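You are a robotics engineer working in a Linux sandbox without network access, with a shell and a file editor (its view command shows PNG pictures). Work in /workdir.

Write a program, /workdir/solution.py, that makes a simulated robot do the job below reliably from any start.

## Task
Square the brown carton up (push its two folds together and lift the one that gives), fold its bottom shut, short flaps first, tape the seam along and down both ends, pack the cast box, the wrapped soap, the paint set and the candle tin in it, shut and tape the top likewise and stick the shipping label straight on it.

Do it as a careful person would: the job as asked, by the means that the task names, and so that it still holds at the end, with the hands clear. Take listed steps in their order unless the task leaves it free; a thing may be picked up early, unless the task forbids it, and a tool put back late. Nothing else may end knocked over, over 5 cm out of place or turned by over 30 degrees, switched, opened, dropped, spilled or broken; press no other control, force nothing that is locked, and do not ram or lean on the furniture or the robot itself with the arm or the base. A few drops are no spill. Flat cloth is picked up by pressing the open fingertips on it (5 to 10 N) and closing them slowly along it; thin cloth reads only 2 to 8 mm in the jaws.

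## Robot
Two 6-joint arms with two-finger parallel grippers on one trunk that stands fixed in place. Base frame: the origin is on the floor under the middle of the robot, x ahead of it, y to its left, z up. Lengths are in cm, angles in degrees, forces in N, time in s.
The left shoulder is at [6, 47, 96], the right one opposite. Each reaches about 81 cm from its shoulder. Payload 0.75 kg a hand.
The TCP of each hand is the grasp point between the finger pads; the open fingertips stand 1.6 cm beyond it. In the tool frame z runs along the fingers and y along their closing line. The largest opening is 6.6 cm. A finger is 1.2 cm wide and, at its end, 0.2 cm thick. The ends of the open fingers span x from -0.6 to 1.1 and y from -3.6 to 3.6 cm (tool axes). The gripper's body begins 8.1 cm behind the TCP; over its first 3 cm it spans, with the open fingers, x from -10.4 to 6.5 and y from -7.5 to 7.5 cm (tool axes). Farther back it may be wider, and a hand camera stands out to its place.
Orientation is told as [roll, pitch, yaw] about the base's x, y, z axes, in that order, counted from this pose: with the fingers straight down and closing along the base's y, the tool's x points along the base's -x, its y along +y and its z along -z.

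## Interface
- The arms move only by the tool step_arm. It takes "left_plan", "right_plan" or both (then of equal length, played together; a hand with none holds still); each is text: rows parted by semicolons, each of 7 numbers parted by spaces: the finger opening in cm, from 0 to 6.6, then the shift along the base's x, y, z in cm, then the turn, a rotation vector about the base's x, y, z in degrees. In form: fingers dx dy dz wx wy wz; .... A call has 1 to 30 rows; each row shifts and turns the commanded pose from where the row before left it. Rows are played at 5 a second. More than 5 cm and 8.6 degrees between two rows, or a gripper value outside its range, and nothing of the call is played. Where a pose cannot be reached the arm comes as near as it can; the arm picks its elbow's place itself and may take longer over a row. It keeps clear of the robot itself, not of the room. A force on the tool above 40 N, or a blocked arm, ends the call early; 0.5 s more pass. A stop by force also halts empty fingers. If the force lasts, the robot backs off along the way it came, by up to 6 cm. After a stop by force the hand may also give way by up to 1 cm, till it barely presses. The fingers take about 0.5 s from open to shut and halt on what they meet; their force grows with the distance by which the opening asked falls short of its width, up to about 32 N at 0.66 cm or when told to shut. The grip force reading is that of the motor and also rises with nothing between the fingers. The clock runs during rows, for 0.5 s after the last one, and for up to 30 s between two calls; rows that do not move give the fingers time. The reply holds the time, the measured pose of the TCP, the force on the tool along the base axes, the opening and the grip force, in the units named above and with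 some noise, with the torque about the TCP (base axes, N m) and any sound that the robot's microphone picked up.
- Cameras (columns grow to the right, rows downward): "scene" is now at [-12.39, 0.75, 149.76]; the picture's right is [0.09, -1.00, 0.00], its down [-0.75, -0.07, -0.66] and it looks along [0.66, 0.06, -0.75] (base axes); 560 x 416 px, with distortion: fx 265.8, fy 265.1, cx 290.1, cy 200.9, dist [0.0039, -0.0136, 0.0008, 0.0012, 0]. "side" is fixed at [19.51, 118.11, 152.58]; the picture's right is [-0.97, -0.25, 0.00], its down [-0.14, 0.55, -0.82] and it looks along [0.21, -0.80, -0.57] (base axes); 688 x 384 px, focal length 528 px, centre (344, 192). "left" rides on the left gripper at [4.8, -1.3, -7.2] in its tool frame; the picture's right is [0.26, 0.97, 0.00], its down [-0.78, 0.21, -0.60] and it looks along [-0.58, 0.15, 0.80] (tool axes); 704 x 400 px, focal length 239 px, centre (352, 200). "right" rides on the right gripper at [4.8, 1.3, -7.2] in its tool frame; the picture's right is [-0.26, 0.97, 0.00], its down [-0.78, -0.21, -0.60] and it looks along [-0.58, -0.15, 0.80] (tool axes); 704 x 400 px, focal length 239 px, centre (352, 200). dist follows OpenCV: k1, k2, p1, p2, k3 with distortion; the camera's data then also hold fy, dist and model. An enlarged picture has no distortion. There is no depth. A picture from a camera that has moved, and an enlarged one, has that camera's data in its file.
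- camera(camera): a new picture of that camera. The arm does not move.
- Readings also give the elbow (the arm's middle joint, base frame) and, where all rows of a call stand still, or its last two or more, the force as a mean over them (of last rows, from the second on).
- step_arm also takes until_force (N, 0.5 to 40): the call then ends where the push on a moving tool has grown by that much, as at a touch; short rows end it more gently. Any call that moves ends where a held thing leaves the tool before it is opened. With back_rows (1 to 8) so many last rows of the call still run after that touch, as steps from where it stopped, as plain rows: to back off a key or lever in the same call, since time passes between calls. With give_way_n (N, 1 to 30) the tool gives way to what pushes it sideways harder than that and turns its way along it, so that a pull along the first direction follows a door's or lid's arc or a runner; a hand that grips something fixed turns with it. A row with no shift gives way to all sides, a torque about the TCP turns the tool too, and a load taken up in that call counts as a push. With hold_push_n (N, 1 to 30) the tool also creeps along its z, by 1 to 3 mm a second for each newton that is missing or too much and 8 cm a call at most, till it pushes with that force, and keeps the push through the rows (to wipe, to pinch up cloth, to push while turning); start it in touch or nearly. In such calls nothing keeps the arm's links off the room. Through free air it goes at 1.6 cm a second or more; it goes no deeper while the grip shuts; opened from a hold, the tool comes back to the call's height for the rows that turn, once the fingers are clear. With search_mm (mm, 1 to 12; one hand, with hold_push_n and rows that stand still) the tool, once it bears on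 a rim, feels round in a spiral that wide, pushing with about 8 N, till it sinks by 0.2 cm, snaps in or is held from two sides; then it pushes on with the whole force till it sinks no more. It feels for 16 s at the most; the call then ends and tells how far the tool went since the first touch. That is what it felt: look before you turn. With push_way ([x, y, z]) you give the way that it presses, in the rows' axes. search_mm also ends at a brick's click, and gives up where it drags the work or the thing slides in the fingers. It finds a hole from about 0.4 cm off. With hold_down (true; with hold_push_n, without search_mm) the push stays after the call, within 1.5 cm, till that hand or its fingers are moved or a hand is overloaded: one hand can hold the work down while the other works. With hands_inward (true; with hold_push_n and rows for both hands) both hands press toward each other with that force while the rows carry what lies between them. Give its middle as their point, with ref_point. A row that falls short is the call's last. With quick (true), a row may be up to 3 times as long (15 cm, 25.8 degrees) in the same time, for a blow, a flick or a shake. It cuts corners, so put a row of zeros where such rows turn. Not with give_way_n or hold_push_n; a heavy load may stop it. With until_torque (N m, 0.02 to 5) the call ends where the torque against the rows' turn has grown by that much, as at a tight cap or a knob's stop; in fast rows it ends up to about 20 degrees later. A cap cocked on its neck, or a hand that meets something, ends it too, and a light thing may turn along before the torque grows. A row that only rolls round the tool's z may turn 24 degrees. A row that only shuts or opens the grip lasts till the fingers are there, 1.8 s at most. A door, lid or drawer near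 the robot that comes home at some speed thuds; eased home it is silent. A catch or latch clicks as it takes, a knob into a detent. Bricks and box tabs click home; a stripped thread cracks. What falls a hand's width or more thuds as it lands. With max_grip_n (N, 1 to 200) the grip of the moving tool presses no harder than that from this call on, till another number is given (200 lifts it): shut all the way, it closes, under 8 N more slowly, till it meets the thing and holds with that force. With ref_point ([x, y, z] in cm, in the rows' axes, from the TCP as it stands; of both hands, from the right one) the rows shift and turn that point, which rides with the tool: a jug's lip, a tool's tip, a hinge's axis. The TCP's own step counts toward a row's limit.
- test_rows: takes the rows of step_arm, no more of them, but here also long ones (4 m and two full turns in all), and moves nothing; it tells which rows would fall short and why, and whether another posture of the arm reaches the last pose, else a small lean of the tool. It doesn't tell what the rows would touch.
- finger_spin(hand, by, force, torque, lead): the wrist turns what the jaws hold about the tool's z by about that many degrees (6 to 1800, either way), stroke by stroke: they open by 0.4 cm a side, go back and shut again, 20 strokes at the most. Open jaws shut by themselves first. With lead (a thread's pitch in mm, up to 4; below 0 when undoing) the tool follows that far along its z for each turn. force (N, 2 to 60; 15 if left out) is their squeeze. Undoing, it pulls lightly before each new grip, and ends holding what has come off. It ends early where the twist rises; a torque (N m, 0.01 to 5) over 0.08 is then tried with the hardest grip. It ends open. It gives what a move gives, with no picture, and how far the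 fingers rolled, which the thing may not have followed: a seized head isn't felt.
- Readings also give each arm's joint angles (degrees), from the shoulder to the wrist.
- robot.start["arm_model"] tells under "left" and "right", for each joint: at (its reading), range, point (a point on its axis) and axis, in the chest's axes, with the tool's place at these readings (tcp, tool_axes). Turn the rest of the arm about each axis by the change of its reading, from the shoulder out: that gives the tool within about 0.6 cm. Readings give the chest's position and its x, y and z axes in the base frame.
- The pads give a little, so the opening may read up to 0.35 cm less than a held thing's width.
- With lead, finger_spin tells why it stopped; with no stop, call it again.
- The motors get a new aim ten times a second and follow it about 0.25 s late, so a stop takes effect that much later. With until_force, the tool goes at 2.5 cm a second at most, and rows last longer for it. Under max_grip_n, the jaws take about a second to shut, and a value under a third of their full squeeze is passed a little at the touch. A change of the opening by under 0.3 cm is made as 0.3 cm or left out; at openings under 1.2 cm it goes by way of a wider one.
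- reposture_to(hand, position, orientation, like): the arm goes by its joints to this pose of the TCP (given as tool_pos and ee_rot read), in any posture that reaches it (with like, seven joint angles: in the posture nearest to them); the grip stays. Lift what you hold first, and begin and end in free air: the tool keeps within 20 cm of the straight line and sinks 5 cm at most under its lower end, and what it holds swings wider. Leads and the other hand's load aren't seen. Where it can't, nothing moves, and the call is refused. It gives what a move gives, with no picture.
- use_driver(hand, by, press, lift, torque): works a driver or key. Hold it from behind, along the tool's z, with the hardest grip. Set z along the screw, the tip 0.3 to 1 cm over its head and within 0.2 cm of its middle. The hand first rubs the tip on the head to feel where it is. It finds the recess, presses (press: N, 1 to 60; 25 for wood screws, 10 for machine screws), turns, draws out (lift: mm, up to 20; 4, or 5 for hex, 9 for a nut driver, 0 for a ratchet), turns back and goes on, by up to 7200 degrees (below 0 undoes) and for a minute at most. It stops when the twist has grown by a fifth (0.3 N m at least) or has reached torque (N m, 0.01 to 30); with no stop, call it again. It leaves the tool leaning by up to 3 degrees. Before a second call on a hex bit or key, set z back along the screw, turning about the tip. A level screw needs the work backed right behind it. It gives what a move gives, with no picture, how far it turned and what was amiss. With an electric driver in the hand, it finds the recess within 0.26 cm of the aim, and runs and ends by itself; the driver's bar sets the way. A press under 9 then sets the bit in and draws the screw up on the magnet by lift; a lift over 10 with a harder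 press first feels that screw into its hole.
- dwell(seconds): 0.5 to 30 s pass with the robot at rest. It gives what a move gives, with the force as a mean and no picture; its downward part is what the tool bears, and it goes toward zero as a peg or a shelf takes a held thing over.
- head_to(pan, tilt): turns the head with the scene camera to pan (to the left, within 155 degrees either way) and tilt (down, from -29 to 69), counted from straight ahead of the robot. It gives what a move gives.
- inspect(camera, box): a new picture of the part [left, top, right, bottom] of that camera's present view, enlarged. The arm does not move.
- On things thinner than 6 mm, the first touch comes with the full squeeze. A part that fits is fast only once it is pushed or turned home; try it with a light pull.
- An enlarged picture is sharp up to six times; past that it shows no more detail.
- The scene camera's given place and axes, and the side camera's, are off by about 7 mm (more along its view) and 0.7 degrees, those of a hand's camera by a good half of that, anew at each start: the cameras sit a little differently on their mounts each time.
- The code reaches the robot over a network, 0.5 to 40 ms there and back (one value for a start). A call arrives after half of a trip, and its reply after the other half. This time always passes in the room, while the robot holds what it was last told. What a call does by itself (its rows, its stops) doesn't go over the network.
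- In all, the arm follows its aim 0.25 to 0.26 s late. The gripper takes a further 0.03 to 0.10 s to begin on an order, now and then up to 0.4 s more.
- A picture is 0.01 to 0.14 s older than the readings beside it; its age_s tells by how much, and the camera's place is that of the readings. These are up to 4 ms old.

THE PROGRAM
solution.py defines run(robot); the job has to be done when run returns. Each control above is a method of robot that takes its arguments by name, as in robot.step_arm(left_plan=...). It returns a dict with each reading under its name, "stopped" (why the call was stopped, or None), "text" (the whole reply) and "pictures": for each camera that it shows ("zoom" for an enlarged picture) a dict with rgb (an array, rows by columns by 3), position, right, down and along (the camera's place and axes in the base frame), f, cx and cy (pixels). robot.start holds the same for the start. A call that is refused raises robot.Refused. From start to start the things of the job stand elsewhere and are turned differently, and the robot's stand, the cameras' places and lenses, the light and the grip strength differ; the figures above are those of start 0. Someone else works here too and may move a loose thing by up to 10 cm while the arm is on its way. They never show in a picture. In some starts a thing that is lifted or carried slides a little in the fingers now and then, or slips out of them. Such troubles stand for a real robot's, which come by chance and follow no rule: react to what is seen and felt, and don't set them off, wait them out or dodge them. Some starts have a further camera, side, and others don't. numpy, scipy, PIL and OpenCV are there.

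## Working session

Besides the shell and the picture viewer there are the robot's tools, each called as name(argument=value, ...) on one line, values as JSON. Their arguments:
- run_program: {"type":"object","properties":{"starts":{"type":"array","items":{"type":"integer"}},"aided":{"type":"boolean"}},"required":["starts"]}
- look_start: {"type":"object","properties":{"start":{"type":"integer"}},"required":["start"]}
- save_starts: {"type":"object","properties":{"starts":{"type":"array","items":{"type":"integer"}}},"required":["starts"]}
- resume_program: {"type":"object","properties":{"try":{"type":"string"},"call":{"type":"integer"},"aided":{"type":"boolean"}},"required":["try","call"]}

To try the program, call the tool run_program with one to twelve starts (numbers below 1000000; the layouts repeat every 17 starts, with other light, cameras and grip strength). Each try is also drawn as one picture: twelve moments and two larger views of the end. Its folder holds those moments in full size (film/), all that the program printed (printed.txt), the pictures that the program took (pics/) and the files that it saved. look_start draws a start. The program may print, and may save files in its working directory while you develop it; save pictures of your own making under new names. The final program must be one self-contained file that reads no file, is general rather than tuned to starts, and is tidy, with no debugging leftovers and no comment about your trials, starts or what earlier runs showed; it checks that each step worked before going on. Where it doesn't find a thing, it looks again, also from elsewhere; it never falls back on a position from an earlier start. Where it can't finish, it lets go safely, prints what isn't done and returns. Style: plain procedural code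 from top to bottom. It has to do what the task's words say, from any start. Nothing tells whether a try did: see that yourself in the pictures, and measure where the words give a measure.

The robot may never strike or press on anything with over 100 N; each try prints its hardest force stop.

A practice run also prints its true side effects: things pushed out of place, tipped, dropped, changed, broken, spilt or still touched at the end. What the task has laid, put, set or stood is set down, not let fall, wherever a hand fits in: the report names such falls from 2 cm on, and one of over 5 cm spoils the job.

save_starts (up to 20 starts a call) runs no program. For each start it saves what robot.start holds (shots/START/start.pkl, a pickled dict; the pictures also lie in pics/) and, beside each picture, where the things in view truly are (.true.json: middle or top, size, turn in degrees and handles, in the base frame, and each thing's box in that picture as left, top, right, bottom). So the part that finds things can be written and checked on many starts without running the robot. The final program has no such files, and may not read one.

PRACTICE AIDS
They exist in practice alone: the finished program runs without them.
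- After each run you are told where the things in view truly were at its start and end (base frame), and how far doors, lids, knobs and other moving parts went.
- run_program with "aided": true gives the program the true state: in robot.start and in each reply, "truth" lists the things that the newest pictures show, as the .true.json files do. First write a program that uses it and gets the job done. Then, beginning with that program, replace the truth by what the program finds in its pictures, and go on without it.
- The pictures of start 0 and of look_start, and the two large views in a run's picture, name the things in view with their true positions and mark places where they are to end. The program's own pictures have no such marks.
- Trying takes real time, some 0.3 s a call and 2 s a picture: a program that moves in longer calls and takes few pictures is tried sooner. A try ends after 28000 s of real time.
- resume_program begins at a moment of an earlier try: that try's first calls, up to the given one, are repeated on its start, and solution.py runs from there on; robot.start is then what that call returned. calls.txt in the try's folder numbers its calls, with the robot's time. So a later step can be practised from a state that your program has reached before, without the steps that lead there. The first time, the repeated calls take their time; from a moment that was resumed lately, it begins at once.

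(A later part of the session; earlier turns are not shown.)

```bash
cd /workdir; wc -l dev/src/*.py; cat dev/src/60_square.py
```

```text
  349 dev/src/10_base.py
   53 dev/src/20_camera.py
   84 dev/src/30_cal.py
  324 dev/src/40_see.py
   55 dev/src/50_plan.py
  252 dev/src/60_square.py
  238 dev/src/70_flaps.py
  225 dev/src/80_tape.py
  247 dev/src/85_pack.py
   83 dev/src/90_label.py
   46 dev/src/99.py
 1956 total
# ---------------------------------------------------------------- squaring the carton up
HALF_LENGTH, HALF_WIDTH, FLAP = 11.1, 7.65, 7.4
FLAT = sheet(24.4, 37.2, (TABLE + 0.5,), v=-7.5)
TUBE = sheet(24.4, 22.6, (TABLE + 0.5, TABLE + 8))
OVERHANG = np.array([(u, side * (11.3 + d), TABLE + d) for u in np.linspace(-12, 12, 7) for d in (2, 4, 7) for side in (1, -1)])


def across(place, v):
    return np.r_[spot(place, 0, v, 0)[:2], place[2]]


def tube_shape(angle):
    """The lying carton, its side walls risen by an angle."""
    c, s = cos_sin(angle)
    return [("brown", np.vstack([cuboid(24.4, 22.3, TABLE, TABLE), cuboid(24.4, 22.3, *[TABLE + 0.3 + 15.1 * s] * 2, v=-15 * c)]))]


def see_tube(near, cm, degrees):
    """Find the lying carton; tells the angle at which its side walls stand."""
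    picture = view(spot(near, 0, -5, TABLE + 5), 19 + cm)
    fits = []
    for angle in (2, *range(10, 50, 4), *range(50, 99, 8)):
        place, fit = locate(picture, tube_shape(angle), near, cm, degrees)
        sharpness = edge_fit(picture, *edge_points(picture, tube_shape(angle), place, False), place[None])[0]
        fits.append((fit + sharpness, fit, angle, place))
    _, fit, angle, place = max(fits, key=lambda found: found[0])
    log('  tube', angle, true_error('flat carton', place), '%.2f' % fit, flaps())  #dev
    if fit < 0.75:
        raise Trouble("I do not find the carton")
    c, s = cos_sin(angle)
    S.carton, S.blocks["carton"] = place, (across(place, -7.5 * c), 12.3, 11.3 + 7.5 * c, TABLE + 1 + 15.1 * s)
    return angle


def at_left_fold(place, u, dip=68, gap=0):
    return spot(place, u, 11.4 + gap, TABLE + 0.6 * cos_sin(dip)[0]), lean(min(place[2] - 90, -92), dip)


def under_right_fold(place, angle, gap=0):
    c, s = cos_sin(angle)
    radius = np.interp(angle, (0, 20), (14.4, 13.9))
    return (spot(place, 0, -11.3 - radius * c - 1.6 * gap, TABLE + 0.17 + radius * s),
            lean(place[2] + 90, np.interp(angle, (0, 30, 75), (70, 60, 47))))


def astride_right_fold(place, angle, gap=0):
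    """One finger behind the upper edge of the side wall; the other comes down on the upper wall."""
    c, s = cos_sin(angle)
    radius, dip = np.interp(angle, (55, 80), (15.4, 14.5)), np.interp(angle, (35, 60), (55, 74))
    R = lean(place[2] + 90, dip, 90)
    v = -11.3 - radius * c + 1.85 / np.tan(np.radians(max(dip, angle))) - 2.6 * gap
    return spot(place, 0, v, TABLE - 1.45 + radius * s) + R[:, 1] * OPEN / 2, R


def side_flaps(place, dip, tipped, out=0):
    """The hands on the tube's two near side flaps, with the tube tipped up about its far edge."""
    c, s = cos_sin(tipped)
    return {h: backed((spot(place, 12.2 - 22.6 * c + 11.3 * s, HALF_LENGTH * SIDE[h], TABLE + 22.6 * s + 11.3 * c),
                       lean(place[2], dip)), out) for h in HANDS}


def to_side_flaps(place):
    return [raised(side_flaps(place, 32, 0, out), up) for out, up in ((4.5, 2.5), (3.5, 0.3), (0, 0))]


def dragging(place, h):
    return {h: (spot(place, 0, -7.5 + 3 * SIDE[h], TABLE + 0.6), lean(place[2] + 45 * SIDE[h], 90))}


def plan_squaring(risen, right_hand, may_drag):
    """Where to drag the flat carton, where to steer it while its walls rise, and where along its fold the left hand goes."""
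    def room_of(option, least):
        flat, tube, u = option
        return least_of(least, lambda: flat[0] - S.table_x[0] - 7, lambda: floor_room(TUBE, [tube]) + 0.5,
                        lambda: 2 * floor_room(FLAT, np.linspace(S.carton, flat, 5)[2:]) + 1 if flat is not S.carton else 9,
                        lambda: floor_room(OVERHANG, [tube]) + 1,
                        lambda: slack([{"left": at_left_fold(flat, u, gap=1), "right": right_hand(flat, risen, 1)},
                                       {"left": at_left_fold(tube, u, 41), "right": astride_right_fold(tube, 136)},
                                       {"left": at_left_fold(tube, u, 54), "right": astride_right_fold(tube, 28, 1)}], least, left=0),
                        lambda: slack(to_side_flaps(across(tube, 6)), least),
                        lambda: max(slack([dragging(p, h) for p in (S.carton, flat)]) for h in HANDS) + 1)

    flats = [(0, S.carton)] + [(cost + 0.6, place) for cost, place in places_near(S.carton, (S.carton[2],))
                               if may_drag and np.hypot(*(place - S.carton)[:2]) > 2]
    steers = [(0.015 * abs(slide) + 0.008 * abs(by) + 0.03 * abs(u - 1), slide, by, u) for slide in (0, 3, 6, 9, 12)
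              for by in {0, round(5 - S.carton[2])} for u in (1, -2, 3)]
    return choose([(cost + more, (flat, across(flat, -slide) + (0, 0, by), u)) for cost, flat in flats
                   for more, slide, by, u in steers], room_of, 1.2)[0]


def drag_flat_carton(place):
    h = max(HANDS, key=lambda h: slack([dragging(p, h) for p in (S.carton, place)]))
    start, end = dragging(S.carton, h)[h], dragging(place, h)[h]
    way = (end[0] - start[0]) / np.linalg.norm(end[0] - start[0])
    S.width[h] = OPEN
    if travel(**{h: shifted(start, 5 * UP)}) and move(**{h: shifted(start, 1.5 * UP)}) and press(**{h: start}, cm=0.5):
        st('on', h)  #dev
        press(**{h: shifted(end, 0.5 * way)}, cm=1, hold_push_n=10)
    st('dragged', h)  #dev
    lift(4, h)


def walls_have_risen(place):
    """With the right fold lifted, tells whether the upper wall has come up with it on the left."""
    picture = view(spot(place, 6, -4, TABLE + 10), 12)
    fit = colour_fit(picture, [("brown", grid((9, 10.5), (-7, -5, -3, -1), (TABLE + 12.3,)))], place[None])[0]
    log('  risen? %.2f' % fit, flaps())  #dev
    return fit > 0.6


def raise_walls(place, tube, u, risen, right_hand):
    """Push the folds together and take the right one up till the side walls stand; the left hand must end low."""
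    dip = 41 if risen and slack([{"left": at_left_fold(place, u, 41, 1)}], left=0) > 0.5 else 68
    start = {"left": shifted(at_left_fold(place, u, dip, 1), -0.3 * UP), "right": right_hand(place, risen, 1)}
    S.width.update(left=0, right=OPEN)
    if not (travel(**raised(start, 6)) and move(**raised(start, 1)) and press(**start, cm=0.35)):
        return False
    st('down')  #dev
    table = {h: np.clip(1.3 * behind(h)[2] + 0.1, 0, 0.9) * UP for h in HANDS}
    leftward, squeeze, top = rz(place[2])[:, 1], 0, max(risen, 56)

    def hands(at, left_dip, angle):
        inward = squeeze * max(0, 1 - angle / 56) * leftward
        return {"left": shifted(at_left_fold(at, u, left_dip), table["left"] - 0.3 * UP - inward),
                "right": shifted(right_hand(at, angle), table["right"] * (angle < 10) + inward)}

    press(*[shifted(start[h], table[h]) for h in HANDS])
    for _ in range(3):
        press(**hands(place, dip, risen), cm=0.5)
        st('in')  #dev
        lack = 0.8 - (behind("left") - behind("right")) @ leftward
        if risen or lack < 0.2:
            break
        squeeze += min(0.7 * lack, 0.4)
    arc = [hands(place, dip, angle) for angle in np.linspace(risen, top, 9)]
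    if not press(**per_hand(arc), cm=1.1, degrees=4):
        return False
    if not (risen or walls_have_risen(place)):
        press(**per_hand(arc[:0:-1] + [raised(start, 1)]), cm=1.1, degrees=4)
        return False
    rest = [hands(at, dip, top) for at in np.linspace(place, tube, 4)] + [hands(tube, 41, a) for a in (62, 70, 78, 86, 94)]
    return press(**per_hand(rest), cm=1.1, degrees=4) and np.linalg.norm(behind("right")) < 2.4


def fold_walls_over(tube):
    """Fold the side walls as far as they go, as they spring back by half a right angle; tells where the tube is left."""
    def room_of(place, least):
        return least_of(least, lambda: floor_room(OVERHANG, [place]) + 1, lambda: floor_room(TUBE, [place]) + 0.5,
                        lambda: slack([{"right": astride_right_fold(place, 136)}] + to_side_flaps(place), least) - 0.5)

    press(left=[shifted(backed(S.goal["left"], cm), up * UP) for cm, up in ((3, 0.5), (9, 3), (18, 16))], cm=2.2)
    st('left', 'right')  #dev
    if press(right=[astride_right_fold(tube, angle) for angle in range(96, 137, 5)], cm=1):
        st('136', 'right')  #dev
        tube = choose([(0.03 * abs(tube[1] + v + 4), across(tube, v)) for v in range(0, 13, 2)], room_of, 1.2)[0]
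        press(right=shifted(astride_right_fold(tube, 136), 0.3 * UP), cm=0.8)
        ask("dwell", seconds=9)
        press(right=[shifted(astride_right_fold(tube, angle), up * UP) for angle, up in
                     ((130, 0.8), (120, 1), (110, 1), (100, 1.2), (92, 1.4), (88, 3))], cm=1.3)
    return tube


def square_up():
    near, cm, degrees, drags = (np.mean(S.table_x) - 4, -3, 10), 18, 40, 0
    for _ in range(14):
        angle = see_tube(near, cm, degrees)
        if angle > 70:
            return
        risen, right_hand = (angle, astride_right_fold) if angle > 16 else (0, under_right_fold)
        near, tube, u = plan_squaring(risen, right_hand, angle < 8 and drags < 2)
        if near is not S.carton:
            drag_flat_carton(near)
            drags += 1
        else:
            standing = raise_walls(near, tube, u, risen, right_hand)
            st('risen', *HANDS)  #dev
            if standing and risen:
                tube = fold_walls_over(tube)
            elif where("right")[0][2] > TABLE + 10:
                press(right=[shifted(right_hand(tube, a, (90 - a) / 60), 0.5 * UP) for a in range(84, 23, -10)], cm=1.5)
            near, S.blocks["carton"] = tube, (across(tube, -4), 12.3, 17, TABLE + 15.6)
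        back_off({h: rz(near[2]) @ (0, 2 * SIDE[h], 4) for h in HANDS if where(h)[0][2] < 92})
        park()
        cm, degrees = 13, 30
    raise Trouble("the carton does not square up")


def standing_up(place, dip, count, lag=34):
    """The tube turns with the hands in the air, comes down on an edge and is tipped the rest of the way."""
    end, tipped = np.r_[spot(place, -19.85, 0, 0)[:2], place[2]], dip - lag
    aloft = [raised(side_flaps(S.carton + (end - S.carton) * t**3, 32 + (dip - 32) * t, tipped * t), min(2.2, 12 * t))
             for t in np.linspace(0, 1, count + 1)[1:]]
    return aloft + [raised(side_flaps(end, dip, angle), 0.4 + 0.2 * max(0, angle - 90)) for angle in np.linspace(tipped, 93, count // 5 + 1)]


def plan_standing():
    def room_of(option, least):
        place, dip = option
        c, s = cos_sin(dip - 43)
        wall = np.array([(-HALF_WIDTH - d * c, v, TABLE + d * s) for d in range(8, 17) for v in (-11.2, 11.2)])
        return least_of(least, lambda: place[0] - S.table_x[0] - 8.5, lambda: clearance(placed(wall, place), [ROOM["deck"]]) + 0.5,
                        lambda: slack(standing_up(place, dip, 5)[::-1], least),
                        lambda: floor_room(STANDING, [place + (0, 0, 90)]) - 0.5, lambda: slack([pinching(place + (0, 0, 90))]))

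    return choose([(cost + 0.03 * (112 - dip), (place, dip)) for cost, place in places_near(S.carton, (0, 10, 20, 30))
                   for dip in (112, 104, 96)], room_of, 1.5)[0]


def tip_up():
    """Take the tube by two flaps and stand it up, the bottom end on top."""
    for _ in range(3):
        place, dip = plan_standing()
        S.width.update(left=4.5, right=4.5)
        way = to_side_flaps(S.carton)
        if travel(**way[0]) and move(**per_hand(way[1:]), cm=1.5):
            jaws(force=14, left=0, right=0)
            st('gripped')  #dev
            if min(opening(h) for h in HANDS) > 0.12:
                break
        jaws(left=4.5, right=4.5)
        move(**way[0])
        park()
        see_tube(S.carton, 13, 30)
    else:
        raise Trouble("I cannot take hold of the carton")
    press(**per_hand(standing_up(place, dip, 20)[:19]), cm=1.6, degrees=4.8)
    st('aloft')  #dev
    for lag in (34, 44, 54):
        press(**per_hand(standing_up(place, dip, 20, lag)[19:]), cm=0.6)
        st('stood')  #dev
        if max(behind(h)[2] for h in HANDS) < 1.1:
            break
        lift(3, *HANDS)
    jaws(left=3.5, right=3.5)
    move(**{h: (S.goal[h][0] + 6 * UP, lean(place[2], dip - 15)) for h in HANDS})
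    note_carton(place + (0, 0, 90))
    park()


def stand_on_end():
    for _ in range(3):
        tip_up()
        picture, lying = view(spot(S.carton, 0, 0, TABLE + 10), 26), S.carton - (0, 0, 90)
        fit = locate(picture, carton_shape(S.flaps), S.carton, 8, 15)[1]
        if fit > 0.88 or fit > locate(picture, tube_shape(90), lying, 14, 15)[1]:
            see_carton()
            return
        S.standing = False
        square_up()
    raise Trouble("the carton does not stand up")
```

```bash
cd /workdir; cat /tmp/sq.py
```

```text
import pickle,glob,numpy as np,re,sys
for f in sorted(glob.glob('runs/%s*/hist.pkl'%sys.argv[1])):
    H=pickle.load(open(f,'rb')); L=open(f.replace('hist.pkl','log.txt')).read().splitlines()
    out=[]
    for i,l in enumerate(L):
        w=l.split()
        if len(w)>1 and (w[1]=='risen?' or (w[1]=='!' and 'raise_walls' in l)):
            out.append(w[2] if w[1]!='!' else 'STOP' if 'limit' in l else 'OOR')
    print(f[14:17],*out)
```

```bash
cd /workdir; cat dev/src/10_base.py dev/src/99.py dev/src/50_plan.py
```

```text
"""Squares, closes, tapes, packs and labels a carton with two arms and the head camera."""
from itertools import islice
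from types import SimpleNamespace

import cv2
import numpy as np
from scipy.optimize import least_squares
from scipy.spatial.transform import Rotation

HANDS = ("left", "right")
SIDE = {"left": 1, "right": -1}
UP = np.array([0.0, 0.0, 1.0])
TABLE = 74.0
OPEN = 6.6

S = SimpleNamespace()  # all that the program has been told or has found out


class Trouble(Exception):
    """A step that cannot be finished."""


class Snag(Trouble):
    """The tape gun has caught on something."""


# ---------------------------------------------------------------- geometry
def turn(vector):
    return Rotation.from_rotvec(np.radians(vector)).as_matrix()


def turn_of(R):
    return np.degrees(Rotation.from_matrix(R).as_rotvec())


def cos_sin(angle):
    return np.cos(np.radians(angle)), np.sin(np.radians(angle))


def rx(angle):
    c, s = cos_sin(angle)
    return np.array([[1, 0, 0], [0, c, -s], [0, s, c]])


def ry(angle):
    c, s = cos_sin(angle)
    return np.array([[c, 0, s], [0, 1, 0], [-s, 0, c]])


def rz(angle):
    c, s = cos_sin(angle)
    return np.array([[c, -s, 0], [s, c, 0], [0, 0, 1]])


def wrap(angle, period=360):
    return (angle + period / 2) % period - period / 2


def spot(place, u, v, z):
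    """The point at height z, u along and v across a place (x, y, heading)."""
    return np.array([place[0], place[1], 0]) + rz(place[2]) @ (u, v, z)


def lean(heading, dip, roll=0):
    """Hand axes: fingers toward a heading, dip degrees under level; at roll 0 the hand camera is below."""
    return rz(heading) @ ry(dip + 90) @ rz(roll)


def shifted(pose, by):
    return pose[0] + np.asarray(by, float), pose[1]


def raised(poses, cm):
    return {h: shifted(pose, cm * UP) for h, pose in poses.items()}


def backed(pose, cm):
    return shifted(pose, -cm * pose[1][:, 2])


# ---------------------------------------------------------------- the arms (a pose is fingertip, hand axes)
SHOULDER = {"left": np.array([6.0, 47, 96]), "right": np.array([6.0, -47, 96])}
UPPER_ARM, FOREARM = np.array([5.955, 0, 30.0]), 30.0
TCP_TO_TIP = np.array([0.25, 0, 1.6])
WRIST_TO_TIP = TCP_TO_TIP + (0, 0, 19.98)
LOWEST = np.array([-175, -104, 0, -175, 10, -175])
HIGHEST = np.array([175, 70, 166, 175, 126, 175])
PLAY = np.array([0.2, 0.82, 0.5, 0, 0, 0])  # how far each joint trails its aim
PARKED = {h: (np.array([27, 56 * SIDE[h], 104.0]), lean(0, 90)) for h in HANDS}


def forward(h, q):
    s = -SIDE[h]
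    R = rz(s * q[0]) @ ry(q[1])
    elbow = SHOULDER[h] + R @ UPPER_ARM
    R = R @ ry(q[2])
    wrist = elbow + R[:, 2] * FOREARM
    R = R @ rz(s * q[3]) @ ry(q[4]) @ rz(s * q[5])
    return wrist + R @ WRIST_TO_TIP, R


def inverse(h, pose):
    """Joint angles for a pose; one that is too far gives the stretched arm."""
    s, upper = -SIDE[h], np.linalg.norm(UPPER_ARM)
    w = pose[0] - pose[1] @ WRIST_TO_TIP - SHOULDER[h]
    bend = np.arccos(np.clip((w @ w - upper**2 - FOREARM**2) / (2 * upper * FOREARM), -1, 1))
    slant = np.arctan2(UPPER_ARM[0], UPPER_ARM[2])
    rise = np.arctan2(np.hypot(w[0], w[1]), w[2]) - np.arctan2(FOREARM * np.sin(bend), upper + FOREARM * np.cos(bend))
    q1, q2, q3 = np.degrees([np.arctan2(w[1], w[0]), rise - slant, bend + slant])
    M = (rz(q1) @ ry(q2 + q3)).T @ pose[1]
    q4, q5, q6 = np.degrees([np.arctan2(M[1, 2], M[0, 2]), np.arccos(np.clip(M[2, 2], -1, 1)),
                             np.arctan2(M[2, 1], -M[2, 0])])
    return np.array([s * q1, q2, q3, s * q4, q5, s * q6])


def stretch(h, pose):
    return np.linalg.norm(pose[0] - pose[1] @ WRIST_TO_TIP - SHOULDER[h])


def reach(h, pose):
    """Degrees that the joint nearest to its end has left in a pose; a cm that is left to stretch counts as four."""
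    q = inverse(h, pose) - S.zero[h]
    return min((q - LOWEST).min(), (HIGHEST - q).min(), 4 * (60.1 - stretch(h, pose)))


def read_joints(h):
    roll, pitch, yaw = S.reply[h + "_ee_rot"]
    R = rz(yaw) @ ry(pitch) @ rx(roll) @ ry(180)
    return inverse(h, (np.array(S.reply[h + "_tool_pos"]) + R @ TCP_TO_TIP, R))


def where(h):
    return forward(h, read_joints(h) + S.zero[h])


def opening(h):
    return S.reply[h + "_width"]


def behind(h):
    """From the commanded fingertip to the true one."""
    return where(h)[0] - S.goal[h][0]


def ask(control, **arguments):
    reply = getattr(S.robot, control)(**arguments)
    if "left_tool_pos" in reply:
        S.reply = {name: value for name, value in reply.items() if name != "pictures"}
    S.heard += "".join(line for line in reply["text"].splitlines() if line.startswith("heard"))
    return reply


def anchor(h):
    """Count the next rows from where the hand has come to rest."""
    S.goal[h] = where(h)
    S.aim[h] = forward(h, read_joints(h) + S.lag[h])


def rows_for(h, path):
    rows, q = [], inverse(h, S.goal[h])
    for pose in path:
        before, q = q, inverse(h, pose)
        S.lag[h] = np.clip(S.lag[h] + np.clip(8 * (q - before), -PLAY, PLAY), -PLAY, PLAY)
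        (p0, R0), (p1, R1) = S.aim[h], forward(h, q - S.zero[h] + S.lag[h])
        step = (p1 - R1 @ TCP_TO_TIP) - (p0 - R0 @ TCP_TO_TIP)
        rows.append(" ".join("%.3f" % v for v in (S.width[h], *step, *turn_of(R1 @ R0.T))))
        S.goal[h], S.aim[h] = pose, (p1, R1)
    return "; ".join(rows)


def play(paths, **options):
    """Play one pose a row for each hand; tells whether all rows ran."""
    count = max(len(path) for path in paths.values())
    paths = {h: path + [path[-1]] * (count - len(path)) for h, path in paths.items()}
    for part in np.array_split(np.arange(count), -(-count // 30)):
        plans = {h + "_plan": rows_for(h, [paths[h][i] for i in part]) for h in paths}
        reply = ask("step_arm", **plans, **options)
        if reply["stopped"] or "out of reach" in reply["text"]:
            for h in paths:
                S.lag[h] = np.zeros(6)
                anchor(h)
            return False
    return True


def press(left=None, right=None, cm=0.8, degrees=5, **options):
    """Straight lines through poses, counted from the last command, so that a push is kept."""
    stops = {h: [v] if isinstance(v, tuple) else v for h, v in zip(HANDS, (left, right)) if v is not None}
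    last, paths = {h: S.goal[h] for h in stops}, {h: [] for h in stops}
    for i in range(max(len(v) for v in stops.values())):
        ahead = {h: v[min(i, len(v) - 1)] for h, v in stops.items()}
        legs = {h: (ahead[h][0] - last[h][0], turn_of(ahead[h][1] @ last[h][1].T)) for h in stops}
        count = int(max(max(np.linalg.norm(d) / cm, np.linalg.norm(w) / degrees) for d, w in legs.values()) + 0.99)
        for h, (d, w) in legs.items():
            paths[h] += [(last[h][0] + d * t, turn(w * t) @ last[h][1]) for t in np.linspace(0, 1, max(count, 1) + 1)[1:]]
        last = ahead
    return play(paths, **options)


def move(left=None, right=None, cm=2.5, **options):
    """Straight lines through free air."""
    for h, stops in zip(HANDS, (left, right)):
        if stops is not None:
            anchor(h)
    return press(left, right, cm=cm, degrees=6, **options)


def arrive(**poses):
    """Move to poses and correct what is left."""
    for _ in range(3):
        move(**poses, cm=1.5)
        if max(np.linalg.norm(where(h)[0] - pose[0]) for h, pose in poses.items()) < 0.45:
            return True
    return False


def lift(cm, *hands):
    return press(**{h: shifted(S.goal[h], cm * UP) for h in hands}, cm=2)


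def back_off(ways):
    return move(**{h: shifted(where(h), way) for h, way in ways.items()})


def jaws(force=200, **widths):
    S.width.update(widths)
    return play({h: [S.goal[h]] * 2 for h in widths}, max_grip_n=force)


def per_hand(steps):
    """A list of {hand: pose} as {hand: list of poses}."""
    return {h: [step[h] for step in steps] for h in steps[0]}


# ---------------------------------------------------------------- keeping clear
def grid(xs, ys, zs):
    return np.array([(x, y, z) for x in xs for y in ys for z in zs], float)


HAND_BODY = np.vstack([grid((-2, 2), (-7.5, -4, 0, 4, 7.5), (-8.6, -11)), grid((4, 6.5), (-2, 2), (-9.7, -13)),
                       grid((-6.5, -9, -11.5), (-2.2, 2.2), (-11, -15)), grid((-3, 3), (-3, 3), (-16, -21, -25))])
ROOM = {"table": ((40, 0, 0), 200, 200, TABLE), "deck": ((-12.5, 0, 0), 30, 62, 83.0),
        "mast": ((-22, 0, 0), 5, 5, 150.0)}  # each a block: place, half length, half width, top


def hand_points(pose, width, load=()):
    fingers = [(x * (0.4 + 0.33 * d), y * (width / 2 + 0.2 + 0.3 * d), -d)
               for d in (0, 2.5, 5, 7.5) for x in (-1, 1) for y in (-1, 1)]
    return pose[0] + np.vstack([fingers, HAND_BODY, *load]) @ pose[1].T


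def clearance(points, blocks):
    gaps = [99.0]
    for place, half_length, half_width, top in blocks:
        local = np.abs((points - spot(place, 0, 0, 0)) @ rz(place[2]))
        gaps.append(np.max([local[:, 0] - half_length, local[:, 1] - half_width, points[:, 2] - top], axis=0).min())
    return min(gaps)


def apart(a, b):
    return np.linalg.norm(a[:, None] - b[None], axis=2).min()


def joint_path(h, poses):
    path = []
    for a, b in zip(poses, poses[1:]):
        qa, qb = inverse(h, a), inverse(h, b)
        fine = [forward(h, qa + (qb - qa) * t) for t in np.linspace(0, 1, 13)]
        size = max(max(np.linalg.norm(p[0] - o[0]) / 3.6, np.linalg.norm(turn_of(p[1] @ o[1].T)) / 7)
                   for o, p in zip(fine, fine[1:]))
        count = int(max(12 * size, np.abs(qb - qa).max() / 9)) + 1
        path += [forward(h, qa + (qb - qa) * t) for t in np.linspace(0, 1, count + 1)[1:]]
    return path


def route(h, goal, others):
    """The first of some ways to a pose that keeps clear of all things and of the other hand's points."""
    def room(pose):
        points = hand_points(pose, max(S.width[h], opening(h)), S.load[h])
        return min(clearance(points, S.blocks.values()), apart(points, others) - 2.5)

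    start, best = where(h), (-99, None)
    enough = min(2.5, room(start) - 0.3, room(goal) - 0.3)
    out = np.array([-0.4, SIDE[h], 0.6])
    detours = [(0 * UP, 0 * UP)] + [(a * d, b * d) for d in (5 * UP, 10 * UP, 8 * out, 16 * UP, 15 * out)
                                    for a, b in ((1, 0), (0, 1), (1, 1))]
    for middle in ([], [PARKED[h]]):
        for first, last in detours:
            poses = [start] + [shifted(start, first)] * bool(first.any()) + middle
            poses += [shifted(goal, last)] * bool(last.any()) + [goal]
            if all(reach(h, pose) > 8 for pose in poses[1:-1]):
                path = joint_path(h, poses)
                gap = min(room(pose) for pose in path)
                if gap >= enough:
                    return path
                best = max(best, (gap, path), key=lambda pair: pair[0])
    if best[0] < min(0, enough - 1):
        raise Trouble("the %s hand finds no free way" % h)
    return best[1]


def travel(**goals):
    """Bring the hands to poses by free ways, together where they cannot meet."""
    def points(h, pose):
        return hand_points(pose, S.width[h], S.load[h])

    paths = {}
    for h, other in (HANDS, HANDS[::-1]):
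        if h in goals:
            anchor(h)
            paths[h] = route(h, goals[h], points(other, goals.get(other) or where(other)))
    turns = [paths]
    if len(paths) == 2:
        count = max(len(path) for path in paths.values())
        both = {h: path + [path[-1]] * (count - len(path)) for h, path in paths.items()}
        if min(apart(points("left", a), points("right", b)) for a, b in zip(*both.values())) < 4:
            turns = [{"right": route("right", PARKED["right"], points("left", where("left")))},
                     {"left": paths["left"]}, {"right": joint_path("right", [PARKED["right"], goals["right"]])}]
    for part in turns:
        if not play(part):
            return False
    return True


def clear_of_trunk(h, pose):
    """Ask whether the arm would come down to a pose that is near the robot's trunk."""
    kept, path = (S.goal[h], S.aim[h], S.lag[h]), joint_path(h, [where(h), shifted(pose, (6, 0, 22))])
    rows = rows_for(h, path[::-4][::-1] + [shifted(pose, (-0.3, 0, -0.1))])
    S.goal[h], S.aim[h], S.lag[h] = kept
    return "robot's body" not in ask("test_rows", **{h + "_plan": rows})["text"]


def park(*hands):
    return travel(**{h: PARKED[h] for h in hands or HANDS if h not in S.busy})


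def put_back(h):
    """Set what a hand holds down where it was taken."""
    hold, height, least_opening = S.taken_from[h]
    for _ in range(3):
        if travel(**{h: shifted(hold, height * UP)}):
            break
    if opening(h) > least_opening:
        press(**{h: hold}, cm=1.6)
    jaws(**{h: OPEN})
    S.load[h] = []
    back_off({h: 9 * UP})


# ---------------------------------------------------------------- the job
def look_around():
    del S.blocks["unknown"], S.blocks["behind"]
    look_over_table()
    for side in (1, -1):
        survey_again(side)


def closing_room(place, least):
    return least_of(least, lambda: folding_room(place, least), lambda: taping_room(place, least))


def finishing_room(place, least):
    return least_of(least, lambda: labelling_room(place, least), lambda: closing_room(place, least))


def let_go():
    """Set down what the hands hold and take them out of the way."""
    S.busy = set()
    for h in HANDS:
        try:
            if S.load[h]:
                put_back(h)
            jaws(**{h: OPEN})
            back_off({h: 5 * UP})
            park(h)
        except (Trouble, S.robot.Refused):
            print("The %s hand stays where it is." % h)


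STEPS = [("matching arms and camera", calibrate), ("finding the things", look_around), ("squaring the carton up", square_up),
         ("standing it on end", stand_on_end), ("shutting and taping the bottom", lambda: shut_and_tape(closing_room)),
         ("turning it over", turn_over), ("packing", pack), ("shutting and taping the top", lambda: shut_and_tape(finishing_room)),
         ("sticking the label on", stick_label)]


def run(robot):
    begin(robot)
    for i, (_, step) in enumerate(STEPS):
        try:
            step()
        except (Trouble, robot.Refused, ValueError, cv2.error) as trouble:
            print("Stopped: %s. Not done: %s." % (trouble, ", ".join(words for words, _ in STEPS[i:])))
            let_go()
            return
    print("Finished" + "".join(", but " + doubt for doubt in S.doubts) + ".")
# ---------------------------------------------------------------- choosing where to work
def slack(steps, least=-99, **widths):
    """The least room (cm) that hands in these steps, each {hand: pose}, leave to things and to the ends of reach."""
    blocks, room = [block for key, block in S.blocks.items() if key not in ("table", "carton")], 99
    for step in steps:
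        for h, pose in step.items():
            room = min(room, reach(h, pose) / 4)
            if room > least:
                room = min(room, clearance(hand_points(pose, widths.get(h, OPEN), S.load[h]), blocks))
            if room <= least:
                return room
    return room


def floor_room(points, places):
    """The least room (cm) around points of the carton in these places."""
    blocks = [block for key, block in S.blocks.items() if key not in ("table", "carton", "deck")]
    points = np.vstack([placed(points, place) for place in places])
    high = points[points[:, 2] > TABLE + 2]
    return min(clearance(points, blocks), clearance(high, [ROOM["deck"]]) - 1 if len(high) else 99)


def sheet(length, width, zs, v=0):
    return grid(np.linspace(-length / 2, length / 2, 9), v + np.linspace(-width / 2, width / 2, int(width / 2.6) + 2), zs)


def choose(options, room_of, enough=2.0):
    """Of (cost, option) pairs the cheapest one with enough room, or else a cheap one with much."""
    best, best_worth = None, -99
    for cost, option in sorted(options, key=lambda pair: pair[0]):
        if enough - cost <= best_worth:
            break
        worth = min(room_of(option, best_worth + cost), enough) - cost
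        if worth > best_worth:
            best, best_worth, room = option, worth, worth + cost
    log('  chose', best, 'room %.1f' % room)  #dev
    return best, room


def least_of(least, *rooms):
    """The least value of some functions, but no more of them called than it takes to fall under a bound."""
    room = 99
    for measure in rooms:
        room = min(room, measure())
        if room <= least:
            break
    return room


def places_near(place, headings):
    """Places all over the middle of the table, with a cost for the way there."""
    spots = grid(np.arange(S.table_x[0] + 9, min(S.table_x[1] - 8, 52), 1.5), np.arange(-24, 14, 1.5), headings)
    return [(0.03 * np.hypot(*(p - place)[:2]) + 0.004 * abs(p[2] - place[2]), p) for p in spots]
```

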